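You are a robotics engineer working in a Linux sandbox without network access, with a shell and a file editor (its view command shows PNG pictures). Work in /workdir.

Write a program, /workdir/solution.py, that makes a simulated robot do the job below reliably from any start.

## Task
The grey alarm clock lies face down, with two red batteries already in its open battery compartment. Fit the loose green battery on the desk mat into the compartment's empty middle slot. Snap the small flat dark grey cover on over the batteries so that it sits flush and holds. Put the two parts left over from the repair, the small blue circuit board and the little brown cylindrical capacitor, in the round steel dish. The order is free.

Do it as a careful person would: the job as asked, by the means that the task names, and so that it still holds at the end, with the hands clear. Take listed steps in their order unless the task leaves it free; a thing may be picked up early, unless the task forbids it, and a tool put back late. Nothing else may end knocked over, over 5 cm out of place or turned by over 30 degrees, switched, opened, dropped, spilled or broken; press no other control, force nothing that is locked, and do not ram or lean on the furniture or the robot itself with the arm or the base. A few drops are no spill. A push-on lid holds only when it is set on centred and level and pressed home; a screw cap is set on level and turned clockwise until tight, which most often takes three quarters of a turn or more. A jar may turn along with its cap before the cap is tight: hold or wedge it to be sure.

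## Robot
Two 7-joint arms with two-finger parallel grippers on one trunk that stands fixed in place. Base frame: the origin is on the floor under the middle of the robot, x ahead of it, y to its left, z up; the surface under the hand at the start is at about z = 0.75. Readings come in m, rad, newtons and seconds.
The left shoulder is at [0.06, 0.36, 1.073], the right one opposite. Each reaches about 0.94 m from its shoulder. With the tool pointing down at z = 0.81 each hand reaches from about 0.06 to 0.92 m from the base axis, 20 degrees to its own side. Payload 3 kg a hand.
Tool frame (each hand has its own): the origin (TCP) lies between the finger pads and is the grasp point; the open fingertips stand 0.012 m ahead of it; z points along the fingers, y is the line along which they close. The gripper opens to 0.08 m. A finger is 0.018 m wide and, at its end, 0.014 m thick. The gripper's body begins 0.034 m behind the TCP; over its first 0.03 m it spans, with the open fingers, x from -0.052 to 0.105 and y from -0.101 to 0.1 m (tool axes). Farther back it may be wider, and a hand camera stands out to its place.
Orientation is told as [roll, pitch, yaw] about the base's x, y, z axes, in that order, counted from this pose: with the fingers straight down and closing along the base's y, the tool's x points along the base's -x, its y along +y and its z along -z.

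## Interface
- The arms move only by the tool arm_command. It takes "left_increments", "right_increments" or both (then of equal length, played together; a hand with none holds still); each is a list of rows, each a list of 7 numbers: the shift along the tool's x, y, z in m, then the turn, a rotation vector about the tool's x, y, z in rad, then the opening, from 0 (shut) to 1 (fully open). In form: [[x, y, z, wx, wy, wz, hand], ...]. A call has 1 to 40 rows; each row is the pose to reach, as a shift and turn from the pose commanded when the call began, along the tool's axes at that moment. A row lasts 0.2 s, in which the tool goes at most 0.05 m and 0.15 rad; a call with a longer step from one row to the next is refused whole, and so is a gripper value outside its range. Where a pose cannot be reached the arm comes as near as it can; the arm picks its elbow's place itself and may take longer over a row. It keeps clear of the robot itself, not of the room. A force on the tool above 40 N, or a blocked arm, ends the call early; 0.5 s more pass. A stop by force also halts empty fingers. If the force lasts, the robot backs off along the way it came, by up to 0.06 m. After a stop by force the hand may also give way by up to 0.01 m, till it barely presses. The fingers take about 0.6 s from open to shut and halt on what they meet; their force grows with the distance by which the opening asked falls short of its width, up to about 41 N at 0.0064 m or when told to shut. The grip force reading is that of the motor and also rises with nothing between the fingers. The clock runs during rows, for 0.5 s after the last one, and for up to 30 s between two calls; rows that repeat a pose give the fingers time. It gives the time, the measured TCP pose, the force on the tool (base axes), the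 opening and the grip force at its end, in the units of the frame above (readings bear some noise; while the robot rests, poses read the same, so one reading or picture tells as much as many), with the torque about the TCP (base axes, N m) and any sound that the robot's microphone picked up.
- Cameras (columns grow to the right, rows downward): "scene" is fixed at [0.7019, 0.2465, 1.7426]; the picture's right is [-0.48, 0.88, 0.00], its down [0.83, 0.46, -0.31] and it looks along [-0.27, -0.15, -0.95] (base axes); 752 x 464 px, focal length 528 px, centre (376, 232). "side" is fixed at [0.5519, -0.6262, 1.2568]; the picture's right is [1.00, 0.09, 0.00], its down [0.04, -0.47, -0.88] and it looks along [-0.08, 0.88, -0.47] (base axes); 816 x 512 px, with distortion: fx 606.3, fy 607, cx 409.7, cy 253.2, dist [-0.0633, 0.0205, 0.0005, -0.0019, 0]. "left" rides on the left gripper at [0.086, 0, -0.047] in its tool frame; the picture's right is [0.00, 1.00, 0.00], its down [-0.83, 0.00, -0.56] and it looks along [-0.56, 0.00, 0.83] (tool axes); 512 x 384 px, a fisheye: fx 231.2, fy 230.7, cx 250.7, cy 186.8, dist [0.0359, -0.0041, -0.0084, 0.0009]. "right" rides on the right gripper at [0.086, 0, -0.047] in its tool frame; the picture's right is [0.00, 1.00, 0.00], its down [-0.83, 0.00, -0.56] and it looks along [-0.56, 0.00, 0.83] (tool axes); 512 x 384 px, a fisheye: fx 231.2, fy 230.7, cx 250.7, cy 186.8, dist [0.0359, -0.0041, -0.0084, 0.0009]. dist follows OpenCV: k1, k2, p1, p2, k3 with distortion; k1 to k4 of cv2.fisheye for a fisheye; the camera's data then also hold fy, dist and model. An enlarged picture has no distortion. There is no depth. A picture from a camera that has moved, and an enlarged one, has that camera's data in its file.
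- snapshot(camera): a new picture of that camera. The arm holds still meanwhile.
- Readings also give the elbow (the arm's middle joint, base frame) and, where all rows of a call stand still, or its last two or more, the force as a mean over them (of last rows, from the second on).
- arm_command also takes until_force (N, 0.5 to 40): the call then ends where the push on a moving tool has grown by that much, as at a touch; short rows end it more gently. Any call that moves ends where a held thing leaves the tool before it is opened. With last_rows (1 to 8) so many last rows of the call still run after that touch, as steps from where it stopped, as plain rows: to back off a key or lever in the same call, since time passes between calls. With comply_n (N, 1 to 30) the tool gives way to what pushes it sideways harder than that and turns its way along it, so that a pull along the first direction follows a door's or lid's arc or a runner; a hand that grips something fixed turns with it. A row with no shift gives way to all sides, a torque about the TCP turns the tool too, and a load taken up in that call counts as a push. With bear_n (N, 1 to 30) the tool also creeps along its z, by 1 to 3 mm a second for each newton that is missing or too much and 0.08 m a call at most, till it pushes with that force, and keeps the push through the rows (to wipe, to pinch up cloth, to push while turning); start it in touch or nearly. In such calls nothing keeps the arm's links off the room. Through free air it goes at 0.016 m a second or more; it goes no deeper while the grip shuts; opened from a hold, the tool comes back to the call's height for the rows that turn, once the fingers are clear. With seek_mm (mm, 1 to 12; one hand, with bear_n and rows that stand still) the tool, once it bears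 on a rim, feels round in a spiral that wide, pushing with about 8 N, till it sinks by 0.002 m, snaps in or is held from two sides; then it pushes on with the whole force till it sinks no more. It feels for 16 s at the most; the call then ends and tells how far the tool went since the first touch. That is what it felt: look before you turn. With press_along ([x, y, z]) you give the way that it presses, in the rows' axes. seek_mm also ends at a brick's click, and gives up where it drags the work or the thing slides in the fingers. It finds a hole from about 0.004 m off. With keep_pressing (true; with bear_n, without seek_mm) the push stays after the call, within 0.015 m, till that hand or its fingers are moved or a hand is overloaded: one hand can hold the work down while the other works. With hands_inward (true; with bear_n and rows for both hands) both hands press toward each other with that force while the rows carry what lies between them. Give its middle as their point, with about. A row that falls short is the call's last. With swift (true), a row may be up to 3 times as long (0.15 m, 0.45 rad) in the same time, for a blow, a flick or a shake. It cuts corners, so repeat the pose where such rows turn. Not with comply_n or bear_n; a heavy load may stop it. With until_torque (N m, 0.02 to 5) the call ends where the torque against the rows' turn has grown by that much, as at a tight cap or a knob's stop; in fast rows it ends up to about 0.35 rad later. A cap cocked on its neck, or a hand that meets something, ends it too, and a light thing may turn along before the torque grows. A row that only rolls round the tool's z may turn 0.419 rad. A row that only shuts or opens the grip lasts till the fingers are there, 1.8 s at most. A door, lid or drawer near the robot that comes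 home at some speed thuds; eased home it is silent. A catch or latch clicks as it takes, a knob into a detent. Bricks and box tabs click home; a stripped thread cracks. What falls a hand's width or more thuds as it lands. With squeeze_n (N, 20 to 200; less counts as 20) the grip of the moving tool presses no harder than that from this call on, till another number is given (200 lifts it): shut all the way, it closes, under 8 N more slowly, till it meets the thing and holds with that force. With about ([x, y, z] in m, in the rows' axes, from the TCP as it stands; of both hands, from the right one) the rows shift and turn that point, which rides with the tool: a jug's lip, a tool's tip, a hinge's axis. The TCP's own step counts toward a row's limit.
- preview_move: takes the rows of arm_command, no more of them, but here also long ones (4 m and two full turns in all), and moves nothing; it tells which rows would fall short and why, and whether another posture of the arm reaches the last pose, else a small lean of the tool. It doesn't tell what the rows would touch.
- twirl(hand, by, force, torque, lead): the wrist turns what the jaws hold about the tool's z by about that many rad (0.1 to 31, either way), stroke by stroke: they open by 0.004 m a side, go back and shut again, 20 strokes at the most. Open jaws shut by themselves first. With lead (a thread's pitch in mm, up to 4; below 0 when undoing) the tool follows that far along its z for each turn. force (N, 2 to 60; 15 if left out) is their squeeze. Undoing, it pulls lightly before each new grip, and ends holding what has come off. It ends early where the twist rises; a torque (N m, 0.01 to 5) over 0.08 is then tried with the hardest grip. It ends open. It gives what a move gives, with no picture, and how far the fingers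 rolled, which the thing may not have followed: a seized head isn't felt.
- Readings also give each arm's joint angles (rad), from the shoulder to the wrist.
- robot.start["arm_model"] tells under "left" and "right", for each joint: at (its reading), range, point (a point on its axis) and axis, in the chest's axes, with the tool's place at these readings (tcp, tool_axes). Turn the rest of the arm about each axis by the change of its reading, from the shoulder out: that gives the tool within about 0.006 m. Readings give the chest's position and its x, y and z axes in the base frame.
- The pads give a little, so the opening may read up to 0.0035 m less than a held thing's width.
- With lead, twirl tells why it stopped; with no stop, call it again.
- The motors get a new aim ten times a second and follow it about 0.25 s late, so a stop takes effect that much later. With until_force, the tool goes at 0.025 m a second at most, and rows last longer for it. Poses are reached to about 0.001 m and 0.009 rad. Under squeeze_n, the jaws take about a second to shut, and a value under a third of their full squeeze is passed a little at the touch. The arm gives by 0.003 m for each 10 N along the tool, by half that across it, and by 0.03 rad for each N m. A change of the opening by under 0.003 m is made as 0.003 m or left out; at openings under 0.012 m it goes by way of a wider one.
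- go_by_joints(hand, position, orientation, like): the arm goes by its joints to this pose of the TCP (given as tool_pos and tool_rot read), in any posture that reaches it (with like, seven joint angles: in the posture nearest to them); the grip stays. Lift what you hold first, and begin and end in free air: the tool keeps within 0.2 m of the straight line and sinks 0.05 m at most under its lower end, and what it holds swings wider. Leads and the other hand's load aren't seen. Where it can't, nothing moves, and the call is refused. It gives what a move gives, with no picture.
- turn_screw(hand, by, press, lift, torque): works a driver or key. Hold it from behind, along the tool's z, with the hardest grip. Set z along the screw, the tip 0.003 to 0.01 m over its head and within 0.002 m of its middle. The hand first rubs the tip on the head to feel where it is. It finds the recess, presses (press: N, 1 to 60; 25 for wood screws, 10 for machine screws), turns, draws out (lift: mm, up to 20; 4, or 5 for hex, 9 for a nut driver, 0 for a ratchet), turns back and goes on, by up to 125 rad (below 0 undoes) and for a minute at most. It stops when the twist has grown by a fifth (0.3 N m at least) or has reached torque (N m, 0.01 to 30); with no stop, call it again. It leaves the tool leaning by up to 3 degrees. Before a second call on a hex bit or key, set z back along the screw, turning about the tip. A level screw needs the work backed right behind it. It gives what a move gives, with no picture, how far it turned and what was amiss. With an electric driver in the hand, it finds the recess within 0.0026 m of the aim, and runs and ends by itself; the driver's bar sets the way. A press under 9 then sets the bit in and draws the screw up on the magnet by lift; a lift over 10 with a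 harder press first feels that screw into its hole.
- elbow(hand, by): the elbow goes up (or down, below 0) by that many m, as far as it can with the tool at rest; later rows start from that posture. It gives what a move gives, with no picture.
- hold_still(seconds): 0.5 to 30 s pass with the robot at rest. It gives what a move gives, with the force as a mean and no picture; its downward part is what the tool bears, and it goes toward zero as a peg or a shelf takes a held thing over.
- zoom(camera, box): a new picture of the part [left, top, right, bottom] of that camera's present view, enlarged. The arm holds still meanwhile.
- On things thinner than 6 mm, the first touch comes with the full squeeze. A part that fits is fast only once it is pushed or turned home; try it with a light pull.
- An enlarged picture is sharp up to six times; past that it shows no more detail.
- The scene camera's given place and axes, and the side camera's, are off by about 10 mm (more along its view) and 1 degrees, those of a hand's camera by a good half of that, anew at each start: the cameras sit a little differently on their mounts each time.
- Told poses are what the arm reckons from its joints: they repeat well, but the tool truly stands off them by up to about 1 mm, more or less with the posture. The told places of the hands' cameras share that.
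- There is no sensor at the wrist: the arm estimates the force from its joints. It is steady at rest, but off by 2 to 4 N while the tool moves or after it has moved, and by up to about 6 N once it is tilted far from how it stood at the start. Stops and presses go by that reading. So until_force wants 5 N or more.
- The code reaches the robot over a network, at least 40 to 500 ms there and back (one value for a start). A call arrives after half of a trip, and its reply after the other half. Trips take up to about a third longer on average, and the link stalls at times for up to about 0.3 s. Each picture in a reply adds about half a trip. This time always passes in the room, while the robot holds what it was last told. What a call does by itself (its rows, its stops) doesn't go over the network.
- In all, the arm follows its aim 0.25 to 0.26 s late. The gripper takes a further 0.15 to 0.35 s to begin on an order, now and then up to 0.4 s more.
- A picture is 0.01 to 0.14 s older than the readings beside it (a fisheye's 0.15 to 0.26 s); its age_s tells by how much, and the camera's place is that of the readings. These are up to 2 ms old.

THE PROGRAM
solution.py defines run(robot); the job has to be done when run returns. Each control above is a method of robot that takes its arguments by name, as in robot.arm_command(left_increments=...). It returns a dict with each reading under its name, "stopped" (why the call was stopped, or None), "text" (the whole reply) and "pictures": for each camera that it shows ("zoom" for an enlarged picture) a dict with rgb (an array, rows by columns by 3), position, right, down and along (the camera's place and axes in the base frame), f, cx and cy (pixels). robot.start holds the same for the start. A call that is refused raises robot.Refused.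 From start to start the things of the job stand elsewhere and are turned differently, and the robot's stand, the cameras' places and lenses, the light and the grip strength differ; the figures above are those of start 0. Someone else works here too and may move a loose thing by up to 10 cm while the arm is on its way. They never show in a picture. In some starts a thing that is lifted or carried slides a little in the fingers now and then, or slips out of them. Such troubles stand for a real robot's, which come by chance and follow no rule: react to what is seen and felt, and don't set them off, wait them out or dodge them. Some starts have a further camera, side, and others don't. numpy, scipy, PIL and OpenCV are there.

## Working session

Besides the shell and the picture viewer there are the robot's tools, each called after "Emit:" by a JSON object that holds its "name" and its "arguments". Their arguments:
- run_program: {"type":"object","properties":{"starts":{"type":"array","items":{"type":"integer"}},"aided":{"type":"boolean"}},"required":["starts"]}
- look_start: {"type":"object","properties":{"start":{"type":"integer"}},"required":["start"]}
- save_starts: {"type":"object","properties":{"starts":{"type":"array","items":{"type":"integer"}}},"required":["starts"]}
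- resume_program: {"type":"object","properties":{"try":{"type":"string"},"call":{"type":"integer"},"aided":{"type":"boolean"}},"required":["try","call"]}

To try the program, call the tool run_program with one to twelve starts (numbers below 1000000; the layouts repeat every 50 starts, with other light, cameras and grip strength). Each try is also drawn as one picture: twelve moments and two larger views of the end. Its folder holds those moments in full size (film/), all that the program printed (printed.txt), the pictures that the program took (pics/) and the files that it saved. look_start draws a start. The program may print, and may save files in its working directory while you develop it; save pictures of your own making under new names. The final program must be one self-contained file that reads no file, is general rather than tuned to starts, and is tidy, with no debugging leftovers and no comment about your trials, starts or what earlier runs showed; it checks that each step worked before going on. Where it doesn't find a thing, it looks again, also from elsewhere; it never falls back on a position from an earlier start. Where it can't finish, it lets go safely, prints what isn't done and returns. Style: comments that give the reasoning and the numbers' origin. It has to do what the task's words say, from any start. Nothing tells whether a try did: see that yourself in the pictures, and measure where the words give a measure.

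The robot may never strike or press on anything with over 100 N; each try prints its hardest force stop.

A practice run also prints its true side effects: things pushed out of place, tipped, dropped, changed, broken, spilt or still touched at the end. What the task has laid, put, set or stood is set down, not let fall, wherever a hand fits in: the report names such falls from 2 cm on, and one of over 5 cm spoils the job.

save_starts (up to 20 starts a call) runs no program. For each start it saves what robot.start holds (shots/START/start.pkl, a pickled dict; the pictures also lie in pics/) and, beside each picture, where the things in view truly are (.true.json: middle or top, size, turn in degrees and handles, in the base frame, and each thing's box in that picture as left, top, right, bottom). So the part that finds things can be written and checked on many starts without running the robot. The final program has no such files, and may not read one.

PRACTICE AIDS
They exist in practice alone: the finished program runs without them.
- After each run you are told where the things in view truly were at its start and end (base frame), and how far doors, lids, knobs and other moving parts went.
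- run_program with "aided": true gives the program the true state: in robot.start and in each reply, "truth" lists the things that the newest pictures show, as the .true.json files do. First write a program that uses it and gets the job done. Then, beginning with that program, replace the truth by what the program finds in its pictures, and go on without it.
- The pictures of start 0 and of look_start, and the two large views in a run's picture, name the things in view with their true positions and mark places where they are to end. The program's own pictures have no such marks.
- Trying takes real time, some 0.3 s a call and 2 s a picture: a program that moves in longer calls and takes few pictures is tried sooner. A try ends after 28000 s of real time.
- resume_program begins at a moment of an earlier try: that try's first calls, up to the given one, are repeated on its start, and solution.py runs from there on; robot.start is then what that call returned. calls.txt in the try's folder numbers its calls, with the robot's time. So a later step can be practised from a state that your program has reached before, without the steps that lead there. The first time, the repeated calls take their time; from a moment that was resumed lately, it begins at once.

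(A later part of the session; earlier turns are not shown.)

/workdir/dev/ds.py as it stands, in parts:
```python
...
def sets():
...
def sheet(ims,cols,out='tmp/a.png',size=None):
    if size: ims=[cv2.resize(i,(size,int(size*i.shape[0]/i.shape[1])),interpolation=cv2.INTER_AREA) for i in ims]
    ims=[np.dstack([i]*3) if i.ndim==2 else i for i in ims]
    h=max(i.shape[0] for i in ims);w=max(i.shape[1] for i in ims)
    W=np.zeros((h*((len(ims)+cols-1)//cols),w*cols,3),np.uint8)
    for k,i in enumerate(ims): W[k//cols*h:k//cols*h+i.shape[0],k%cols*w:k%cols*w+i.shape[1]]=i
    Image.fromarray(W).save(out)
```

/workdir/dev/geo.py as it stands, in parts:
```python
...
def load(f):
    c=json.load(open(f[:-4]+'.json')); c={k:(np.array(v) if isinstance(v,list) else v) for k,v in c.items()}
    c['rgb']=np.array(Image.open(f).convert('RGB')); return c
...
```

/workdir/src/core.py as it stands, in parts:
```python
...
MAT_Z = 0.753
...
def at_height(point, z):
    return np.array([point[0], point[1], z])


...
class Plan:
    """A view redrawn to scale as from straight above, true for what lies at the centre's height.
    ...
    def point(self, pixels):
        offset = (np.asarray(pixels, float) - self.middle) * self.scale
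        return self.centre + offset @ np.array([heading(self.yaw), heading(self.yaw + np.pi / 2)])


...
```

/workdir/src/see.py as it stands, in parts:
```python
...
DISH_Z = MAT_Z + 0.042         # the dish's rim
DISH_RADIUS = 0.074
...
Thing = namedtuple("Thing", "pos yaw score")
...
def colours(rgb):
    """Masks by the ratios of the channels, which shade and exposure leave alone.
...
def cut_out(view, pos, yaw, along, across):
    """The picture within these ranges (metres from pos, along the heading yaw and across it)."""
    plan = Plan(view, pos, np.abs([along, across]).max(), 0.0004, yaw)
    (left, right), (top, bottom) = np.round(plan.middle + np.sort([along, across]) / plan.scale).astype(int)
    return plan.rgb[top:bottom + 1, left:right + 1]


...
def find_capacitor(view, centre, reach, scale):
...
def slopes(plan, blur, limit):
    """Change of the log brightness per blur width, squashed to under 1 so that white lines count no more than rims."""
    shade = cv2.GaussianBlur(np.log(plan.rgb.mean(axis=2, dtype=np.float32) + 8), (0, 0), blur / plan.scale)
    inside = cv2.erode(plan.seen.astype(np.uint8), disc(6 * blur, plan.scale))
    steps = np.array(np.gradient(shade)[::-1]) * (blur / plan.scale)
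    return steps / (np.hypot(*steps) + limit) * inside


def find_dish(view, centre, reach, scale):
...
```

```bash
cd /workdir && cat src/see.py && cat dev/ds.py dev/ev.py dev/collect.py
```

```text
# The things, as measured in close-up pictures and by touch (metres).
RIM_Z = MAT_Z + 0.039          # the clock's back, round the compartment
DISH_Z = MAT_Z + 0.042         # the dish's rim
DISH_RADIUS = 0.074
OPENING_SIZE = (0.052, 0.0348)
COVER_SIZE = (0.0568, 0.040)
BOARD_SIZE = (0.042, 0.032)
CAPACITOR_SIZE = (0.025, 0.012)    # without its wires
BATTERY_SIZE = (0.0445, 0.0105)
SLEEVE = 0.0345                # a battery's coloured part; the gold band and the nub follow it
SLEEVE_OFFSET = 0.0046         # from the middle of that part to the middle of the battery

Thing = namedtuple("Thing", "pos yaw score")
Patch = namedtuple("Patch", "pos yaw length width fill")


def colours(rgb):
    """Masks by the ratios of the channels, which shade and exposure leave alone.

    The mat has red/green 0.85 to 1.05 and blue/green 1.0 to 1.25; each limit lies between that and
    the palest look of the thing it is for.
    """
    r, g, b = np.moveaxis(cv2.GaussianBlur(rgb.astype(np.float32), (0, 0), 0.8) + 3, -1, 0)
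    return {"green": (g > 1.3 * r) & (g > 1.1 * b),
            "blue": (b > 1.7 * r) & (b > 1.36 * g),
            "brown": (r > 1.15 * g) & (r > 1.17 * b) & (r < 2.4 * g) & (b < 1.15 * g),
            "red": (r > 1.5 * g) & (r > 1.5 * b) & (r > 40),
            "deep red": (r > 2.4 * g) & (r > 2 * b),
            "gold": (r > 1.12 * b) & (g > 1.1 * b) & (r < 1.4 * g) & (r > 0.92 * g),
            "grey": (np.abs(np.log(r / g)) < 0.2) & (b > 0.85 * g) & (b < 1.4 * g)}


def disc(size, scale):
    return cv2.getStructuringElement(cv2.MORPH_ELLIPSE, (2 * round(size / scale / 2) + 1,) * 2)


def patches(plan, mask, gap):
    """Rectangles round a mask's parts, with specks removed and glints or print up to gap bridged."""
    mask = cv2.morphologyEx((mask & plan.seen).astype(np.uint8), cv2.MORPH_OPEN, disc(0.0011, plan.scale))
    joined = cv2.morphologyEx(mask, cv2.MORPH_CLOSE, disc(gap, plan.scale))
    for contour in cv2.findContours(joined, cv2.RETR_EXTERNAL, cv2.CHAIN_APPROX_SIMPLE)[0]:
        middle, sides, angle = cv2.minAreaRect(contour)
        if min(sides) > 1:
            yield Patch(plan.point(middle), plan.yaw + rad(angle + 90 * (sides[1] > sides[0])),
                        (max(sides) + 1) * plan.scale, (min(sides) + 1) * plan.scale,
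                        cv2.contourArea(contour) / np.prod(sides))


def cut_out(view, pos, yaw, along, across):
    """The picture within these ranges (metres from pos, along the heading yaw and across it)."""
    plan = Plan(view, pos, np.abs([along, across]).max(), 0.0004, yaw)
    (left, right), (top, bottom) = np.round(plan.middle + np.sort([along, across]) / plan.scale).astype(int)
    return plan.rgb[top:bottom + 1, left:right + 1]


def gold_heading(view, patch):
    """The heading of a battery's plus end and how much of the band there is gold."""
    ends = [patch.yaw, patch.yaw + np.pi]
    band = (patch.length / 2 + 0.002, patch.length / 2 + 0.006)
    gold = [colours(cut_out(view, patch.pos, end, band, (-0.003, 0.003)))["gold"].mean() for end in ends]
    return ends[int(np.argmax(gold))], max(gold)


def likeness(size, true_size):
    """1 for the true size, less otherwise. What lies up on the clock looks up to a third larger."""
    return float(np.exp(-abs(np.log(size / true_size)))) if 0.85 < size / true_size < 1.42 else 0.0


def find_battery(view, centre, reach, scale):
    plan = Plan(view, at_height(centre, MAT_Z + BATTERY_SIZE[1] / 2), reach, scale)
    for patch in patches(plan, colours(plan.rgb)["green"], 0.004):
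        if likeness(patch.length, SLEEVE) and 0.17 < patch.width / patch.length < 0.42:
            yaw, gold = gold_heading(view, patch)
            if gold > 0.25:
                yield Thing(patch.pos + SLEEVE_OFFSET * heading(yaw), yaw, likeness(patch.length, SLEEVE))


def find_board(view, centre, reach, scale):
    plan = Plan(view, at_height(centre, MAT_Z + 0.002), reach, scale)
    for patch in patches(plan, colours(plan.rgb)["blue"], 0.004):
        score = likeness(patch.length, BOARD_SIZE[0]) * likeness(patch.width, BOARD_SIZE[1])
        if score and patch.fill > 0.6:
            yield Thing(patch.pos, patch.yaw, score)


def find_capacitor(view, centre, reach, scale):
    length, width = CAPACITOR_SIZE
    plan = Plan(view, at_height(centre, MAT_Z + width / 2), reach, scale)
    for patch in patches(plan, colours(plan.rgb)["brown"], 0.008):
        if not (likeness(patch.length, length) and 0.14 < patch.width / patch.length < 0.8):
            continue
        # Its white stripe may hide the brown on one side, which is then the brighter side.
        edge = patch.width / 2
        sides = [np.median(cut_out(view, patch.pos, patch.yaw + turn, (-0.01, 0.01), (edge, edge + 0.002)))
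                 for turn in (0, np.pi)]
        hidden = max(0.0, width - patch.width) * np.sign(sides[0] - sides[1])
        pos = patch.pos + hidden / 2 * heading(patch.yaw + np.pi / 2)
        body = cut_out(view, pos, patch.yaw, (-0.01, 0.01), (-0.0045, 0.0045))
        brown = colours(body)["brown"]
        if brown.mean() < 0.2:
            continue
        filled = (brown | (body.min(axis=2) > 1.8 * np.median(body[brown][:, 1]))).mean()
        # It lies on the mat or on steel, unlike the brown of the desk or the fringe of a red lead.
        around = colours(cut_out(view, pos, patch.yaw, (-0.025, 0.025), (-0.018, 0.018)))
        if filled > 0.75 and around["grey"].mean() > 0.5 and around["deep red"].mean() < 0.04:
            yield Thing(pos, patch.yaw, likeness(patch.length, length) * filled)


def slopes(plan, blur, limit):
    """Change of the log brightness per blur width, squashed to under 1 so that white lines count no more than rims."""
    shade = cv2.GaussianBlur(np.log(plan.rgb.mean(axis=2, dtype=np.float32) + 8), (0, 0), blur / plan.scale)
    inside = cv2.erode(plan.seen.astype(np.uint8), disc(6 * blur, plan.scale))
    steps = np.array(np.gradient(shade)[::-1]) * (blur / plan.scale)
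    return steps / (np.hypot(*steps) + limit) * inside


def find_dish(view, centre, reach, scale):
    scale = max(scale, 0.001)
    plan = Plan(view, at_height(centre, DISH_Z), reach + DISH_RADIUS, scale)
    x, y = np.meshgrid(*[np.arange(-0.08, 0.0801, scale)] * 2)
    radius = np.maximum(np.hypot(x, y), scale)
    ring = np.abs(radius - DISH_RADIUS) < 0.002
    # The steel is brighter than the mat all round the rim.
    edges = slopes(plan, 0.0015, 0.04)
    score = -sum(cv2.filter2D(slope, -1, ring * offset / radius / ring.sum()) for slope, offset in zip(edges, (x, y)))
    floor = (radius < 0.045) / (radius < 0.045).sum()
    score *= cv2.filter2D((colours(plan.rgb)["grey"] & plan.seen).astype(np.float32), -1, floor) > 0.5
    score -= 0.5 * cv2.filter2D(np.hypot(*edges), -1, floor)
    _, best, _, place = cv2.minMaxLoc(score)
    if best > 0.1:
        yield Thing(plan.point(place), 0.0, best)


def best_rectangle(view, centre, size, reach, scale, yaws, rate):
    """The pose within reach of centre at which a rectangle of this size rates best.

    rate gets, for every place, the mean brightening outwards over each of the four sides and the
    mean unevenness inside.
    """
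    best = Thing(centre, 0.0, -np.inf)
    length, width = np.array(size) / scale
    for yaw in yaws:
        plan = Plan(view, centre, reach + size[0] / 2 + 0.003, scale, yaw)
        along, across = slopes(plan, max(1.2 * scale, 0.0003), 0.03)
        ends, flanks = cv2.blur(along, (1, int(0.9 * width) | 1)), cv2.blur(across, (int(0.9 * length) | 1, 1))
        rough = cv2.blur(np.hypot(along, across), (int(0.8 * length) | 1, int(0.8 * width) | 1))
        span = 2 * round(reach / scale) + 1

        def shifted(image, x, y):
            return cv2.getRectSubPix(image.astype(np.float32), (span, span), (plan.middle + x, plan.middle + y))

        sides = np.array([shifted(ends, length / 2, 0), -shifted(ends, -length / 2, 0),
                          shifted(flanks, 0, width / 2), -shifted(flanks, 0, -width / 2)])
        _, score, _, place = cv2.minMaxLoc(rate(sides, shifted(rough, 0, 0)))
        if score > best.score:
            best = Thing(plan.point(np.array(place) + plan.middle - (span - 1) / 2), yaw, score)
    return best


def find_cover(view, centre, reach, scale):
    """A plain rectangle with an edge on all four sides; its heading is that of the end with the tab."""
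    def rate(sides, rough):
        return (np.abs(sides).min(axis=0) + np.abs(sides).mean(axis=0)) / 2 - rough

    rough_fit = best_rectangle(view, at_height(centre, max(centre[2], MAT_Z + 0.002)), COVER_SIZE, reach, 0.0012,
                               rad(np.arange(0, 180, 5)), rate)
    cover = best_rectangle(view, rough_fit.pos, COVER_SIZE, 0.003, scale,
                           rough_fit.yaw + rad(np.arange(-4, 4.1, 0.5)), rate)
    if cover.score > 0.1:
        # Five ribs cross the end opposite the tab, 8 to 21 mm from the middle.
        def ribbing(yaw):
            profile = cut_out(view, cover.pos, yaw, (-0.020, -0.007), (-0.006, 0.006)).mean(axis=(0, 2))
            return np.abs(np.diff(profile, 2)).mean()

        yield cover._replace(yaw=max((cover.yaw, cover.yaw + np.pi), key=ribbing))


def find_compartment(view, centre, reach, scale):
    """The opening round two red batteries; its heading is from their gold ends to the middle spring."""
    plan = Plan(view, at_height(centre, RIM_Z - 0.006), reach, scale)
    reds = [patch for patch in patches(plan, colours(plan.rgb)["red"], 0.0035)
            if 0.8 < patch.length / SLEEVE < 1.2 and 0.005 < patch.width < 0.014]
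    for one, other in combinations(reds, 2):
        turn = wrap(other.yaw - one.yaw, period=np.pi)
        between = other.pos - one.pos
        if abs(turn) < rad(12) and abs(np.linalg.norm(between) - 0.023) < 0.005 \
                and abs(between @ heading(one.yaw)) < 0.005:
            yaw = max((gold_heading(view, red) for red in (one, other)), key=lambda end: end[1])[0]
            yaw = wrap(one.yaw + turn / 2, yaw + np.pi, np.pi)
            middle = at_height((one.pos + other.pos) / 2 - 0.004 * heading(yaw), RIM_Z)
            # The red ones lie loosely, so the exact pose comes from the rim, which is lighter than the well.
            yield best_rectangle(view, middle, OPENING_SIZE, 0.003, scale, yaw + rad(np.arange(-7, 7.1, 0.5)),
                                 lambda sides, rough: sides.mean(axis=0))
import sys,glob,pickle,time,os
exec(open('src/core.py').read())
exec(open('src/see.py').read())
from PIL import Image
np.set_printoptions(suppress=True,precision=4,linewidth=200)
def sets():
    for f in sorted(glob.glob('runs/*/data.pkl')):
        D,T=pickle.load(open(f,'rb')); name=f.split('/')[1]
        V=[(tag,side,View(**v),t) for tag,side,v,t in D]
        cf=f'tmp/cal_{name}.pkl'
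        if os.path.exists(cf): E=pickle.load(open(cf,'rb'))
        else:
            E={}
            spot=at_height(np.mean([T[n]['centre'] for n in('small battery','capacitor','salvaged circuit board')],0),MAT_Z)
            for s in('left','right'):
                t=time.time(); E[s]=mount_error([v for tag,side,v,_ in V if tag=='cal' and side==s],spot); print(name,s,E[s]*1000,time.time()-t)
            pickle.dump(E,open(cf,'wb'))
        yield name,[(tag,side,v if tag=='survey' else v.corrected(E[side][:6]),t) for tag,side,v,t in V],T
def sheet(ims,cols,out='tmp/a.png',size=None):
    if size: ims=[cv2.resize(i,(size,int(size*i.shape[0]/i.shape[1])),interpolation=cv2.INTER_AREA) for i in ims]
    ims=[np.dstack([i]*3) if i.ndim==2 else i for i in ims]
    h=max(i.shape[0] for i in ims);w=max(i.shape[1] for i in ims)
    W=np.zeros((h*((len(ims)+cols-1)//cols),w*cols,3),np.uint8)
    for k,i in enumerate(ims): W[k//cols*h:k//cols*h+i.shape[0],k%cols*w:k%cols*w+i.shape[1]]=i
    Image.fromarray(W).save(out)
exec(open('dev/ds.py').read())
def tp(T,n):
    t=T[n]; p=np.array(t.get('centre',t.get('top'))); y=rad(t['yaw'])
    if n=='capacitor': p=p+0.009*heading(y)
    if n=='battery cover' or 'slot' in n: y+=np.pi
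    return p,y
def show(tag,F,v,c,reach,scale,T,n,per=2*np.pi):
    t0=time.time(); res=sorted(F(v,np.array(c),reach,scale),key=lambda t:-t.score); p,y=tp(T,n)
    s=' | '.join('%.1f %.1f %.1fd s%.2f'%((r.pos-p)@heading(y)*1000,(r.pos-p)@heading(y+np.pi/2)*1000,np.degrees(wrap(r.yaw-y,0,per)),r.score) for r in res)
    return s
N=dict(cap=(find_capacitor,'capacitor',np.pi),pcb=(find_board,'salvaged circuit board',np.pi),bat=(find_battery,'small battery',2*np.pi),dish=(find_dish,'steel parts dish',1e-9),slot=(find_compartment,'centre clock battery slot',2*np.pi),cov=(find_cover,'battery cover',2*np.pi))
close=dict(cap=[9],pcb=[10],bat=[11,19],dish=[12],slot=[20,21,22],cov=[23,24,25])
S=list(sets())
for k in sys.argv[1:] or N:
    F,n,per=N[k]; print('==',k); t0=time.time()
    for name,V,T in S:
        out=[]
        for i,c in enumerate([(0.58,0.45),(0.58,0.15),(0.58,-0.13)]): out.append(show(k,F,V[i][2],[*c,MAT_Z],0.25,0.0008,V[i][3] if n in V[i][3] else T,n,per))
        out.append('CLOSE')
        for i in close[k]: out.append(show(k,F,V[i][2],at_height(tp(V[i][3],n)[0],MAT_Z)+[0.004,-0.003,0],0.06,0.0002,V[i][3],n,per))
        print(name[9:],out)
    print(time.time()-t0)
import pickle
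def run(robot):
    D=[]; T={}
    class Px:
        start=robot.start
        def __getattr__(s,k):
            def f(**kw):
                r=getattr(robot,k)(**kw); merge(r)
                odd=[l[:250] for l in r['text'].split('\n') if k!='zoom' and not l.startswith(('left','right','t:','chest','truth'))]
                if odd or r.get('stopped'): print(len(D),r.get('stopped'),odd)
                return r
            return f
    L,R=Hand(Px(),'left'),Hand(Px(),'right')
    def merge(r):
        for t in r.get('truth',[]):
            n=t['name']
            if n=='small battery' and t['centre'][2]>0.77: continue
            T[n]=t
    merge(robot.start)
    def keep(tag,h,v):
        D.append((tag,h.side,dict(vars(v)),dict(T)))
    R.move(PARK['right'],0)
    for y in (0.45,0.15): keep('survey',L,L.look(np.array([0.58,y,MAT_Z]),0.38,0.21,0))
    L.move(PARK['left'],0)
    keep('survey',R,R.look(np.array([0.58,-0.13,MAT_Z]),0.38,0.21,0))
    P=lambda n:np.array(T[n].get('centre',T[n].get('top')))
    spot=at_height(np.mean([P(n) for n in('small battery','capacitor','salvaged circuit board')],0),MAT_Z)
    for v in R.calibration_views(spot): keep('cal',R,v)
    for n in('capacitor','salvaged circuit board','small battery'):
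        keep(n,R,R.look(P(n),0.15,0.06,wrap(rad(T[n]['yaw']),R.easy_yaw(P(n)),np.pi)))
    keep('dish',R,R.look(P('steel parts dish'),0.25,0.115,rad(20)))
    R.move(R.pos+0.05*UP); R.move(PARK['right'],0)
    for v in L.calibration_views(spot): keep('cal',L,v)
    n='small battery'; keep(n,L,L.look(P(n),0.15,0.06,wrap(rad(T[n]['yaw']),L.easy_yaw(P(n)),np.pi)))
    s=at_height(P('centre clock battery slot'),0.792)
    L.move(at_height(L.pos,0.88))
    for y in(-95,-5,85): keep('slot',L,L.look(s,0.13,0.045,rad(y)))
    c=at_height(s+[-0.003,0.195,0],0.755)
    keep('cover',L,L.look(c,0.15,0.06,rad(-90)))
    keep('cover2',L,L.look(c,0.15,0.06,rad(-90),rad(-15)))
    keep('cover3',L,L.look(c,0.15,0.06,rad(0),rad(-15)))
    pickle.dump((D,T),open('data.pkl','wb'))
    print(L.reply['t'])
```

```bash
cd /workdir && time python3 dev/ev.py cap dish cov; cat dev/e14.py; cat dev/base.py
```

```text
== cap
1 ['', '', '-8.6 -0.4 -0.7d s0.93 | 289.9 75.8 -40.0d s0.64', 'CLOSE', '-0.1 -0.7 0.4d s0.88']
2 ['', '-9.2 0.2 6.7d s0.86 | 210.6 74.7 -56.9d s0.71', '-1.7 -3.5 0.1d s1.00', 'CLOSE', '0.2 -1.3 -0.3d s0.99']
53 ['', '', '3.7 2.6 1.5d s0.98', 'CLOSE', '0.6 0.8 -0.8d s0.99']
54 ['', '-0.7 -4.5 0.7d s0.88', '-2.6 3.4 0.7d s0.95', 'CLOSE', '0.1 -0.2 0.7d s0.94']
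55 ['-215.4 290.3 77.0d s0.65', '4.3 -9.1 1.7d s0.97', '11.0 -2.2 1.0d s0.98', 'CLOSE', '0.3 -0.9 1.0d s0.99']
56 ['716.4 97.6 41.0d s0.70', '0.7 0.4 -0.4d s0.99', '1.4 1.9 -4.0d s0.87 | 174.4 -170.9 -81.3d s0.71', 'CLOSE', '-0.2 -0.3 -0.9d s0.83']
57 ['-392.2 -297.2 -90.0d s0.80 | -52.4 -172.3 -16.4d s0.73', '-4.6 -9.2 0.0d s0.95 | -392.4 -287.8 80.0d s0.81 | -188.2 -132.8 7.9d s0.75 | -395.4 -147.2 -90.0d s0.65', '', 'CLOSE', '0.5 -0.7 0.0d s0.98']
58 ['-322.1 268.7 -18.0d s0.78 | -295.8 -11.5 -18.0d s0.78', '-0.3 7.3 0.4d s1.00', '10.4 -3.1 -2.1d s0.96', 'CLOSE', '-0.5 -0.2 -0.3d s0.99']
59 ['-719.8 -57.7 -9.0d s0.92', '', '-0.7 6.1 1.3d s0.97', 'CLOSE', '-0.4 -1.1 0.5d s0.98']
60 ['', '2.2 -0.8 -0.1d s0.96 | -78.5 -158.3 1.7d s0.78 | 177.6 -110.5 -17.1d s0.64', '2.3 -1.7 -0.5d s0.94', 'CLOSE', '0.4 0.4 0.5d s0.98']
1.580967903137207
== dish
1 ['', '', '', 'CLOSE', '0.0 0.0 -0.0d s0.29']
2 ['', '2.0 -6.0 -0.0d s0.19', '3.0 -2.0 -0.0d s0.34', 'CLOSE', '1.0 -2.0 -0.0d s0.15']
53 ['', '-4.0 1.0 -0.0d s0.18', '1.0 5.0 -0.0d s0.11', 'CLOSE', '1.0 0.0 -0.0d s0.28']
54 ['', '', '-2.4 6.3 0.0d s0.47', 'CLOSE', '0.0 0.0 0.0d s0.36']
55 ['-143.8 -888.5 -0.0d s0.14', '', '0.7 11.0 -0.0d s0.49', 'CLOSE', '0.0 0.0 -0.0d s0.41']
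56 ['-694.0 -343.0 -0.0d s0.20', '', '-1.0 -3.0 -0.0d s0.23', 'CLOSE', '0.0 0.0 -0.0d s0.35']
57 ['', '3.0 11.0 0.0d s0.39', '7.0 5.0 0.0d s0.11', 'CLOSE', '0.0 -0.0 0.0d s0.38']
58 ['', '', '-3.3 -5.5 0.0d s0.29', 'CLOSE', '-0.1 1.0 0.0d s0.32']
59 ['', '', '-1.0 7.0 -0.0d s0.49', 'CLOSE', '-1.0 1.0 -0.0d s0.36']
60 ['', '', '-0.7 1.9 -0.0d s0.19', 'CLOSE', '0.3 -0.9 -0.0d s0.49']
2.800534725189209
== cov
1 ['-0.4 5.6 0.0d s0.38', '-185.7 -216.9 -94.0d s0.21', '-369.2 -229.6 -89.5d s0.15', 'CLOSE', '-1.4 -0.0 0.0d s0.60', '-2.2 0.3 1.0d s0.16', '-1.0 -0.2 0.0d s0.60']
2 ['-3.6 5.6 0.0d s0.64', '-504.4 -101.9 -6.5d s0.13', '-697.6 173.6 0.0d s0.13', 'CLOSE', '-0.6 -0.0 0.0d s0.55', '-0.6 0.4 0.0d s0.21', '-0.6 0.6 0.0d s0.60']
53 ['1.2 -4.4 -1.0d s0.65', '-230.4 -184.7 -91.5d s0.12', '-373.6 254.8 179.5d s0.14', 'CLOSE', '-1.2 0.4 -1.0d s0.52', '-0.4 0.4 0.0d s0.23', '-1.6 1.0 -1.0d s0.53']
54 ['2.0 -4.4 -0.5d s0.56', '4.6 -4.6 2.5d s0.34', '-333.2 223.6 -177.5d s0.18', 'CLOSE', '0.2 0.0 -0.5d s0.55', '-0.3 -0.3 2.5d s0.11', '-0.2 -0.0 0.0d s0.54']
55 ['-5.2 6.8 1.5d s0.46', '-11.2 4.4 1.0d s0.29', '-344.0 218.0 1.0d s0.15', 'CLOSE', '0.0 -0.4 -0.5d s0.52', '', '0.4 0.0 -0.5d s0.59']
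56 ['1.2 0.4 -0.5d s0.62', '-2.8 -2.0 178.0d s0.40', '-326.0 258.4 2.5d s0.15', 'CLOSE', '-0.8 0.2 0.0d s0.59', '', '-0.8 0.4 0.0d s0.59']
57 ['6.4 -5.6 3.0d s0.31', '-183.6 -226.4 -90.5d s0.24', '-461.6 -100.2 -56.0d s0.22', 'CLOSE', '0.2 1.0 0.0d s0.65', '0.0 1.3 1.0d s0.17', '-0.2 1.2 0.0d s0.59']
58 ['3.6 -4.8 -0.5d s0.63', '-222.6 -185.0 -93.5d s0.10', '-695.2 159.6 88.0d s0.15', 'CLOSE', '-0.0 0.4 0.0d s0.62', '0.7 0.9 1.0d s0.20', '-0.4 1.4 0.0d s0.58']
59 ['-0.3 -0.9 3.0d s0.40', '-192.2 -219.4 89.0d s0.21', '-407.2 -233.6 -90.5d s0.16', 'CLOSE', '-0.2 -0.4 0.0d s0.63', '-0.4 -0.0 0.0d s0.28', '0.0 -0.2 0.0d s0.61']
60 ['1.2 2.0 0.5d s0.58', '-126.0 -215.6 0.0d s0.14', '-698.8 176.0 179.5d s0.17', 'CLOSE', '0.2 0.2 0.0d s0.56', '0.2 0.2 0.0d s0.20', '0.2 0.8 -0.5d s0.57']
31.407775163650513
def run(robot):
    L=Arm(robot,'left'); Rr=Arm(robot,'right'); d=np.radians
    s=np.array([0.6024,0.2753,0.]); a=unit(d(84.7))
    def fine(p,R):
        L.go(p,R,step=0.01); L.sync(); L.go(p,R)
    def st(tag):
        p=L.meas()[0]; T=[t for t in L.last['truth'] if 'centre' in t]
        F=L.force()
        print(tag,'a %.1f z %.1f w %.1f'%((p-s)@a*1000,p[2]*1000-12,L.last['left_width']*1000),'Fa %.1f Fz %.1f gf %.1f'%(F@a,F[2],L.last['left_gripper_force']),[(t['centre'],t.get('now',t.get('foot_top_z'))) for t in T if t['name'] in('centre battery spring',) or (t['name']=='small battery' and abs(t['centre'][0]-0.602)<0.005)],L.last['stopped'],L.last.get('heard'))
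    def top():
        R=down(d(-5.3),pitch=d(90-55.9)); cam=s+Z*0.79-(R@np.array([-0.56,0,0.83]))*0.13
        L.go(cam-R@np.array([0.086,0,-0.047]),R); r=robot.zoom(camera='left',box=[250-60,187-60,250+60,187+60]); st('look')
    print(L.meas(),L.g)
    b=np.array([0.480,0.022,0.758])-unit(d(84))*0.011
    L.go(L.p+Z*0.02,g=0.3)
    L.go([b[0],b[1],0.785],down(d(84))); fine([b[0],b[1],0.767],down(d(84)))
    L.go(g=0,squeeze_n=40); st('grip')
    L.go(L.p+Z*0.07); zoom_tool(robot,L)
    L.go(s+a*0.011+Z*0.84,down(d(-95.3)))
    R=down(d(55),pitch=d(28-55.9)); cam=s+Z*0.79-(R@np.array([-0.56,0,0.83]))*0.3
    Rr.go(cam-R@np.array([0.086,0,-0.047]),R)
    def obs(): robot.zoom(camera='right',box=[250-42,187-42,250+42,187+42])
    Pt=np.array([-0.0332,0,0.0083])
    def pose(Ma,Mz,th):
        R=down(d(-95.3),pitch=d(th)); return s+a*Ma/1000+Z*Mz-R@Pt,R
    fine(*pose(-20.5,0.800,20)); obs(); st('over')
    L.go(*pose(-20.5,0.7865,20),step=0.004); st('down'); obs()
    L.go(g=0.0125/0.08,hold=3); st('open'); obs()
    L.go(L.p+Z*0.03,step=0.01); top()
    R=down(d(-5.3))
    L.go(s+a*0.009+Z*0.825,R,g=0); fine(s+a*0.009+Z*0.815,R)
    for z in (0.799,0.797,0.795,0.793,0.791,0.789,0.787,0.785,0.783):
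        L.go(s+a*0.009+Z*(z+0.012),hold=2); st(z)
    obs()
    L.go(L.p+Z*0.03); top()
import numpy as np, cv2, pickle
from scipy.spatial.transform import Rotation as Rot
R0=np.diag([-1.,1.,-1.])
def rot_of(rpy): return Rot.from_euler('xyz',rpy).as_matrix()@R0
def down(yaw=0,pitch=0,roll=0): return rot_of([roll,pitch,yaw])
class Arm:
    def __init__(s,robot,name):
        s.r=robot; s.n=name; s.last=robot.start
        s.p=np.array(robot.start[name+'_tool_pos']); s.R=rot_of(robot.start[name+'_tool_rot']); s.g=0.0 if robot.start[name+'_gripper_force']>5 else min(1.0,robot.start[name+'_width']/0.08)
    def meas(s): return np.array(s.last[s.n+'_tool_pos']), rot_of(s.last[s.n+'_tool_rot'])
    def sync(s): s.p,s.R=s.meas()
    def force(s): return np.array(s.last[s.n+'_ft_force'])
    def go(s,p=None,R=None,g=None,step=0.04,astep=0.14,hold=0,**kw):
        p=s.p if p is None else np.array(p,float); R=s.R if R is None else R
        if g is not None: s.g=g
        d=s.R.T@(p-s.p); w=Rot.from_matrix(s.R.T@R).as_rotvec()
        n=max(1,int(np.ceil(np.linalg.norm(d)/step)),int(np.ceil(np.linalg.norm(w)/astep)))
        assert n+hold<=40,n
        rows=[[*(d*min(k,n)/n),*(w*min(k,n)/n),s.g] for k in range(1,n+1+hold)]
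        s.last=s.r.arm_command(**{s.n+'_increments':[[float(v) for v in r] for r in rows]},**kw)
        if s.last['stopped']: s.sync()
        else: s.p,s.R=p,R
        return s.last
    def rep(s,tag=''):
        L=s.last;n=s.n
        print(tag,'t',L['t'],'pos',L[n+'_tool_pos'],'rot',L[n+'_tool_rot'],'F',L[n+'_ft_force'],'T',L[n+'_ft_torque'],'w',L[n+'_width'],'gf',L[n+'_gripper_force'],'stop',L['stopped'],{k:v for k,v in L.items() if 'sound' in k})
def project(c,P):
    P=np.atleast_2d(P)-np.array(c['position'])
    x,y,z=P@c['right'],P@c['down'],P@c['along']
    a,b=x/z,y/z; m=c.get('model'); fy=c.get('fy',c['f'])
    if m=='fisheye':
        r=np.hypot(x,y); th=np.arctan2(r,z); k=c['dist']; t2=th*th
        td=th*(1+t2*(k[0]+t2*(k[1]+t2*(k[2]+t2*k[3])))); r=np.maximum(r,1e-9); a,b=x/r*td,y/r*td
    elif m=='radial':
        k1,k2,p1,p2,k3=c['dist']; r2=a*a+b*b; q=1+r2*(k1+r2*(k2+r2*k3))
        a,b=a*q+2*p1*a*b+p2*(r2+2*a*a), b*q+p1*(r2+2*b*b)+2*p2*a*b
    return np.stack([c['cx']+c['f']*a,c['cy']+fy*b],1)
def truth(robot,name):
    return [t for t in robot.start['truth'] if t['name']==name]
def zoom_at(robot,cam,pic,P,half):
    u,v=project(pic,P)[0]
    box=[int(u-half),int(v-half*.75),int(u+half),int(v+half*.75)]
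    r=robot.zoom(camera=cam,box=box); z=r['pictures']['zoom']
    print('zoom',box,{k:(v if k!='rgb' else v.shape) for k,v in z.items()})
    return z
def tell(r,*names):
    for t in r.get('truth',[]):
        if any(n in t['name'] for n in names): print('   ',t['name'],t.get('centre'),'yaw',t.get('yaw'),'tilt',t.get('tilt'),t.get('now',''))
def zoom_tool(robot,A,off=(0,0,0.01),half=70):
    c=dict(robot.start['pictures'][A.n]) if A.n in robot.start['pictures'] else None
    d=np.array(off)-[0.086,0,-0.047]; x,y,z=d[1],d@[-.83,0,-.56],d@[-.56,0,.83]
    r=np.hypot(x,y); th=np.arctan2(r,z); u,v=250.7+231*th*x/r,186.8+231*th*y/r
    rr=robot.zoom(camera=A.n,box=[u-half,v-half,u+half,v+half])
    return rr
def unit(a): return np.array([np.cos(a),np.sin(a),0])
Z=np.array([0,0,1.])
real	0m36.626s
user	0m33.851s
sys	0m3.971s
```

View /workdir/start0/pics/000_scene.png

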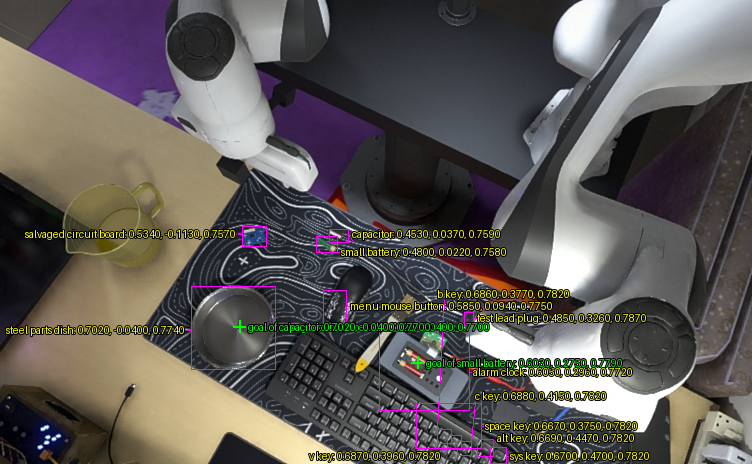

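```bash
cd /workdir && cat > tmp/d1.py <<'E'
exec(open('dev/ds.py').read())
ims=[]
for name,V,T in sets():
    for i in (2,12):
        t=V[i][3]['steel parts dish']
        p=Plan(V[i][2],at_height(t['centre'],DISH_Z),0.11,0.001)
        ims.append(p.rgb)
sheet(ims,6)
E
python3 tmp/d1.py
```

```text
(no output)
```

View /workdir/tmp/a.png

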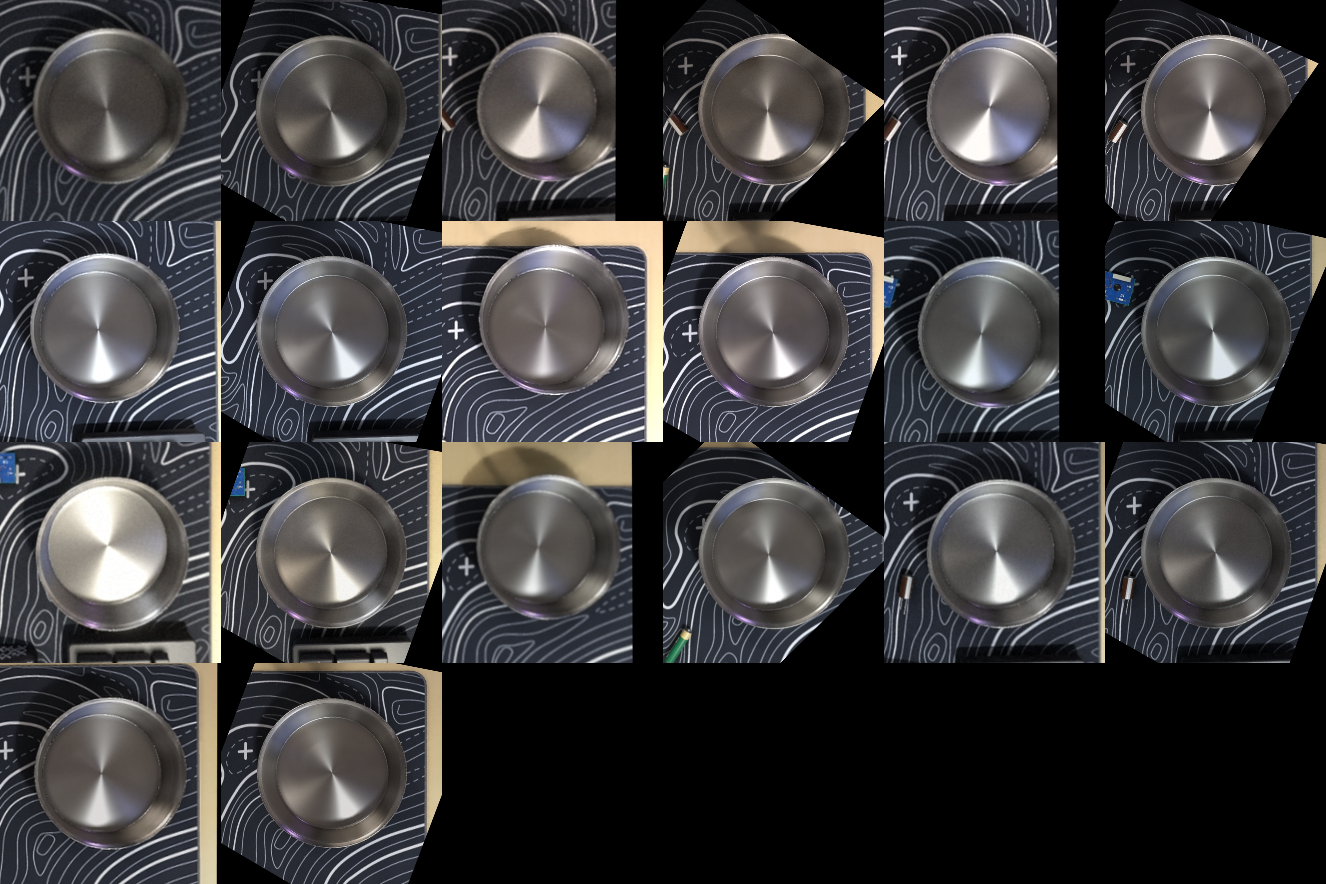

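```bash
cd /workdir && python3 - <<'E'
import re
s=open('src/see.py').read()
a=s.index('def find_dish'); b=s.index('def best_rectangle')
new='''def find_dish(view, centre, reach, scale):
    """Spun steel: its edges run round the middle at the rim, its glints straight out from it on the floor."""
    scale = max(scale, 0.001)
    x, y = np.meshgrid(*[np.arange(-0.08, 0.0801, scale)] * 2)
    radius, doubled = np.hypot(x, y), 2 * np.arctan2(y, x)

    def roundness(z, inner, outer, limit):
        plan = Plan(view, at_height(centre, z), reach + DISH_RADIUS, scale)
        dx, dy = slopes(plan, 0.0015, limit)
        band = (inner < radius) & (radius < outer)
        return plan, (cv2.filter2D(dx * dx - dy * dy, -1, band * np.cos(doubled) / band.sum())
                      + cv2.filter2D(2 * dx * dy, -1, band * np.sin(doubled) / band.sum()))

    plan, rim = roundness(DISH_Z, DISH_RADIUS - 0.002, DISH_RADIUS + 0.002, 0.02)
    floor = -roundness(DISH_FLOOR_Z, 0.008, 0.045, 0.005)[1]
    _, best, _, place = cv2.minMaxLoc(np.sqrt(np.maximum(rim, 0) * np.maximum(floor, 0)))
    if best > 0.01:
        yield Thing(plan.point(place), 0.0, best)


'''
s=s[:a]+new+s[b:]
s=s.replace("DISH_RADIUS = 0.074","DISH_FLOOR_Z = MAT_Z + 0.014\nDISH_RADIUS = 0.074")
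open('src/see.py','w').write(s)
E
python3 dev/ev.py dish
```

```text
== dish
1 ['23.2 680.3 -0.0d s0.21', '-93.5 210.9 -0.0d s0.17', '1.8 -2.2 -0.0d s0.45', 'CLOSE', '0.2 2.0 -0.0d s0.47']
2 ['-618.0 -178.0 -0.0d s0.20', '2.0 -5.0 -0.0d s0.24', '3.0 -2.0 -0.0d s0.49', 'CLOSE', '2.0 -1.0 -0.0d s0.38']
53 ['-386.0 -105.0 -0.0d s0.19', '-5.0 2.0 -0.0d s0.27', '3.0 7.0 -0.0d s0.46', 'CLOSE', '2.0 0.0 -0.0d s0.47']
54 ['658.9 -35.1 0.0d s0.19', '320.0 136.3 0.0d s0.20', '-2.4 6.3 0.0d s0.53', 'CLOSE', '1.1 0.9 0.0d s0.49']
55 ['-46.7 -710.4 -0.0d s0.21', '137.1 -387.2 -0.0d s0.20', '-0.1 12.2 -0.0d s0.47', 'CLOSE', '0.0 0.0 -0.0d s0.51']
56 ['-661.0 -54.0 -0.0d s0.20', '-308.0 -192.0 -0.0d s0.20', '1.0 -2.0 -0.0d s0.46', 'CLOSE', '0.0 0.0 -0.0d s0.51']
57 ['-171.0 592.0 0.0d s0.22', '4.0 11.0 0.0d s0.37', '0.0 -2.0 0.0d s0.49', 'CLOSE', '-1.0 1.0 0.0d s0.51']
58 ['-245.1 666.4 0.0d s0.20', '-229.3 352.5 0.0d s0.21', '-1.3 -5.2 0.0d s0.38', 'CLOSE', '0.6 3.1 0.0d s0.46']
59 ['-610.0 -171.0 -0.0d s0.22', '-4.0 -2.0 -0.0d s0.25', '-1.0 7.0 -0.0d s0.55', 'CLOSE', '-1.0 0.0 -0.0d s0.52']
60 ['549.3 388.3 -0.0d s0.20', '241.7 300.8 -0.0d s0.20', '1.9 0.7 -0.0d s0.49', 'CLOSE', '0.3 -0.9 -0.0d s0.52']
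3.7982821464538574
```

```bash
cd /workdir && sed -i 's/if best > 0.01:/if best > 0.3:    # the dish rates 0.4 to 0.55, other things 0.22 at most/; s/if cover.score > 0.1:/if cover.score > 0.27:    # it rates 0.3 to 0.65, keys and the like 0.24 at most/' src/see.py && cat > tmp/d2.py <<'E'
exec(open('dev/ds.py').read())
ims=[]
for name,V,T in sets():
    t=T['capacitor']; p=np.array(t['centre'])
    for i,c in enumerate([(0.58,0.45),(0.58,0.15),(0.58,-0.13)]):
        for r in find_capacitor(V[i][2],np.array([*c,MAT_Z]),0.25,0.0008):
            im=Plan(V[i][2],r.pos,0.04,0.0005).rgb.copy()
            ok=np.linalg.norm(r.pos-p)<0.03
            cv2.putText(im,'%s %.2f %s'%(name[9:],r.score,'T' if ok else 'F'),(2,12),0,0.45,(0,255,0) if ok else (255,255,0),1)
            ims.append(im)
sheet(ims,8)
E
python3 tmp/d2.py
```

```text
(no output)
```

View /workdir/tmp/a.png

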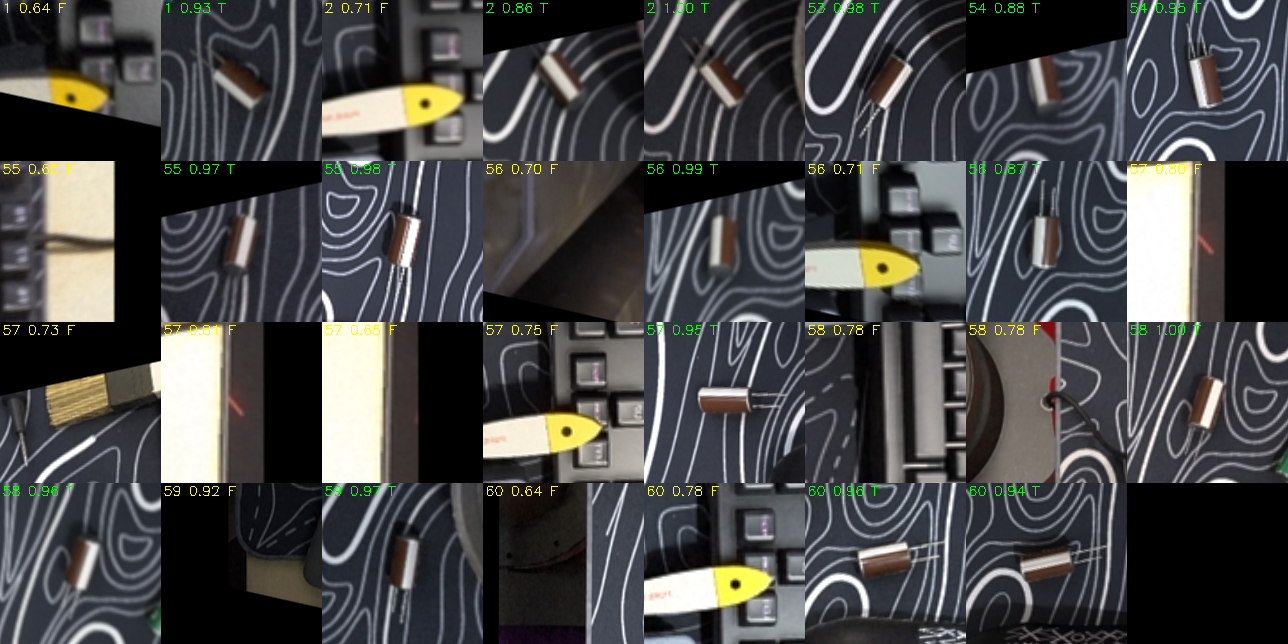

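```bash
cd /workdir && cat > tmp/d3.py <<'E'
exec(open('dev/ds.py').read())
rows=[]
for name,V,T in sets():
    t=T['capacitor']; p=np.array(t['centre'])
    for i,c in list(enumerate([(0.58,0.45),(0.58,0.15),(0.58,-0.13)]))+[(k,p[:2]) for k in list(range(3,10))+list(range(13,19))]:
        for r in find_capacitor(V[i][2],np.array([*c,MAT_Z]),0.25 if i<3 else 0.06,0.0008 if i<3 else 0.0002):
            ok=np.linalg.norm(r.pos-p)<0.03
            body=cut_out(V[i][2],r.pos,r.yaw,(-0.01,0.01),(-0.0045,0.0045)); br=colours(body)['brown']
            m=np.median(body[br],axis=0)+3
            ar=cut_out(V[i][2],r.pos,r.yaw,(-0.025,0.025),(-0.018,0.018)); A=colours(ar)
            ring=np.ones(ar.shape[:2],bool); ring[45-20:45+21,62-37:62+38]=False
            rows.append((ok,name[9:],i,r.score,m[0]/m[1],m[2]/m[1],m[1],br.mean(),A['grey'][ring].mean(),A['brown'][ring].mean(),A['gold'][ring].mean(),(ar.max(2)==0).mean()))
R=np.array([r[3:] for r in rows if r[0]]); print(len(R)); print('min',R.min(0)); print('p5 ',np.percentile(R,5,axis=0)); print('p95',np.percentile(R,95,axis=0)); print('max',R.max(0))
for r in rows:
    if not r[0]: print(r[1:3],np.round(r[3:],2))
E
python3 tmp/d3.py
```

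```text
110
min [ 0.687   1.2346  0.6429 19.      0.208   0.9561  0.      0.      0.    ]
p5  [ 0.836   1.3051  0.6816 28.      0.2595  0.992   0.      0.      0.    ]
p95 [ 0.9983  1.6828  0.9212 77.55    1.      1.      0.0003  0.      0.1859]
max [ 0.9999  1.7895  0.9778 90.      1.      1.      0.0423  0.006   0.3315]
('1', 2) [  0.64   1.25   0.24 110.     0.82   0.81   0.14   0.2    0.09]
('2', 1) [ 0.71  1.3   0.73 15.    0.41  0.75  0.01  0.26  0.  ]
('55', 0) [ 0.65  1.19  0.78 72.    0.52  0.87  0.01  0.58  0.15]
('56', 0) [ 0.7   1.19  0.94 16.    0.23  0.95  0.07  0.17  0.  ]
('56', 2) [ 0.71  1.25  0.13 53.    0.65  0.74  0.01  0.24  0.  ]
('57', 0) [ 0.8   1.35  0.97 62.    1.    0.97  0.02  0.11  0.24]
('57', 0) [  0.73   1.16   0.63 146.     0.84   0.81   0.05   0.3    0.17]
('57', 1) [ 0.81  1.31  0.98 58.    1.    0.95  0.01  0.19  0.17]
('57', 1) [ 0.65  1.19  0.96 53.    0.92  0.91  0.06  0.25  0.26]
('57', 1) [ 0.75  1.59  0.71 17.    0.54  0.75  0.05  0.25  0.  ]
('58', 0) [ 0.78  1.24  1.   17.    0.22  0.93  0.01  0.    0.  ]
('58', 0) [ 0.78  1.91  0.98 45.    0.33  1.    0.    0.    0.  ]
('59', 0) [0.92 1.25 0.88 8.   0.66 0.86 0.   0.15 0.45]
('60', 1) [ 0.64  1.36  0.86 14.    0.78  0.91  0.03  0.28  0.  ]
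('60', 1) [ 0.78  1.36  0.59 22.    0.4   0.74  0.01  0.23  0.  ]
```

```bash
cd /workdir && cat > tmp/d4.py <<'E'
import json,glob,numpy as np,collections,pickle
np.set_printoptions(suppress=True,precision=3,linewidth=200)
A={}
for s in range(50):
    T={}
    for f in glob.glob(f'shots/{s}/**/*.true.json',recursive=True):
        d=json.load(open(f))
        for t in (d if isinstance(d,list) else d.get('things',d)):
            if t['name']=='small battery' and t['centre'][2]>0.77: continue
            T[t['name']]=t
    A[s]=T
c=collections.Counter(n for T in A.values() for n in T)
print([(n,k) for n,k in c.items() if 'key' not in n])
for n,t in A[0].items():
    if 'key' not in n: print(t)
pickle.dump(A,open('tmp/alltruth.pkl','wb'))
D,T=pickle.load(open('runs/020_start58/data.pkl','rb'))
for i,(tag,side,v,t) in enumerate(D[:14]): print(i,tag,side,np.round(v['position'],3),t.get('steel parts dish',{}).get('centre'))
E
python3 tmp/d4.py | cut -c1-330
```

```text
[('small battery', 50), ('centre clock battery slot', 50), ('alarm clock', 50), ('salvaged circuit board', 50), ('steel parts dish', 50), ('capacitor', 50), ('test lead plug', 44), ('range dial', 44), ('menu mouse button', 9), ('monitor power button', 5), ('plastic jug', 15), ('multimeter', 33), ('ribbon cable', 44), ('ribbon en
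{'name': 'small battery', 'centre': [0.48, 0.022, 0.758], 'size': [0.044, 0.01, 0.01], 'yaw': 84.0, 'tilt': 0, 'foot_top_z': [0.753, 0.763], 'box': [36, 72, 56, 86]}
{'name': 'centre clock battery slot', 'top': [0.603, 0.275, 0.779], 'size': [0.047, 0.012], 'yaw': -95.0}
{'name': 'alarm clock', 'centre': [0.605, 0.296, 0.772], 'size': [0.15, 0.07, 0.039], 'yaw': -95.0, 'tilt': 0, 'foot_top_z': [0.753, 0.792], 'box': [132, 99, 231, 156]}
{'name': 'salvaged circuit board', 'centre': [0.534, -0.113, 0.757], 'size': [0.042, 0.032, 0.008], 'yaw': 132.0, 'tilt': 0, 'foot_top_z': [0.753, 0.761], 'box': [10, 101, 25, 129]}
{'name': 'steel parts dish', 'centre': [0.702, -0.04, 0.774], 'size': [0.15, 0.146, 0.042], 'yaw': -86.0, 'tilt': 0, 'foot_top_z': [0.753, 0.795], 'box': [27, 152, 79, 215]}
{'name': 'capacitor', 'centre': [0.453, 0.037, 0.759], 'size': [0.043, 0.012, 0.012], 'yaw': -89.0, 'tilt': 0, 'foot_top_z': [0.753, 0.765], 'box': [38, 57, 56, 71]}
{'name': 'test lead plug', 'centre': [0.485, 0.326, 0.787], 'size': [0.021, 0.009, 0.015], 'yaw': -5.0, 'tilt': 0, 'foot_top_z': [0.78, 0.795], 'box': [187, 40, 197, 58]}
{'name': 'range dial', 'centre': [0.481, 0.375, 0.783], 'handles': [[0.481, 0.375, 0.786]], 'moves': 'turns', 'axis': [0.0, 0.0, -1.0], 'pivot': [0.481, 0.375, 0.779], 'now': 135.0, 'shut_open': [0.0, 270.0], 'box': [214, 32, 241, 57]}
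{'name': 'menu mouse button', 'centre': [0.585, 0.094, 0.775], 'moves': 'slides', 'axis': [0.0, 0.0, -1.0], 'now': -0.0, 'shut_open': [0.0, 0.001], 'box': [67, 110, 94, 140]}
0 survey left [0.578 0.45  1.133] [0.714, -0.128, 0.774]
1 survey left [0.577 0.15  1.132] [0.714, -0.128, 0.774]
2 survey right [ 0.578 -0.13   1.132] [0.714, -0.128, 0.774]
3 cal right [ 0.569 -0.03   0.903] [0.71, -0.072, 0.774]
4 cal right [ 0.469 -0.037  0.903] [0.71, -0.072, 0.774]
5 cal right [ 0.53  -0.012  0.903] [0.71, -0.072, 0.774]
6 cal right [0.585 0.014 1.005] [0.71, -0.072, 0.774]
7 cal right [ 0.555 -0.111  0.903] [0.71, -0.072, 0.774]
8 cal right [ 0.551 -0.051  0.903] [0.71, -0.072, 0.774]
9 capacitor right [0.554 0.025 0.909] [0.71, -0.072, 0.774]
10 salvaged circuit board right [ 0.486 -0.152  0.907] [0.71, -0.072, 0.774]
11 small battery right [0.608 0.033 0.908] [0.71, -0.072, 0.774]
12 dish right [ 0.673 -0.064  0.994] [0.71, -0.072, 0.774]
13 cal left [ 0.572 -0.03   0.902] [0.71, -0.072, 0.774]
```

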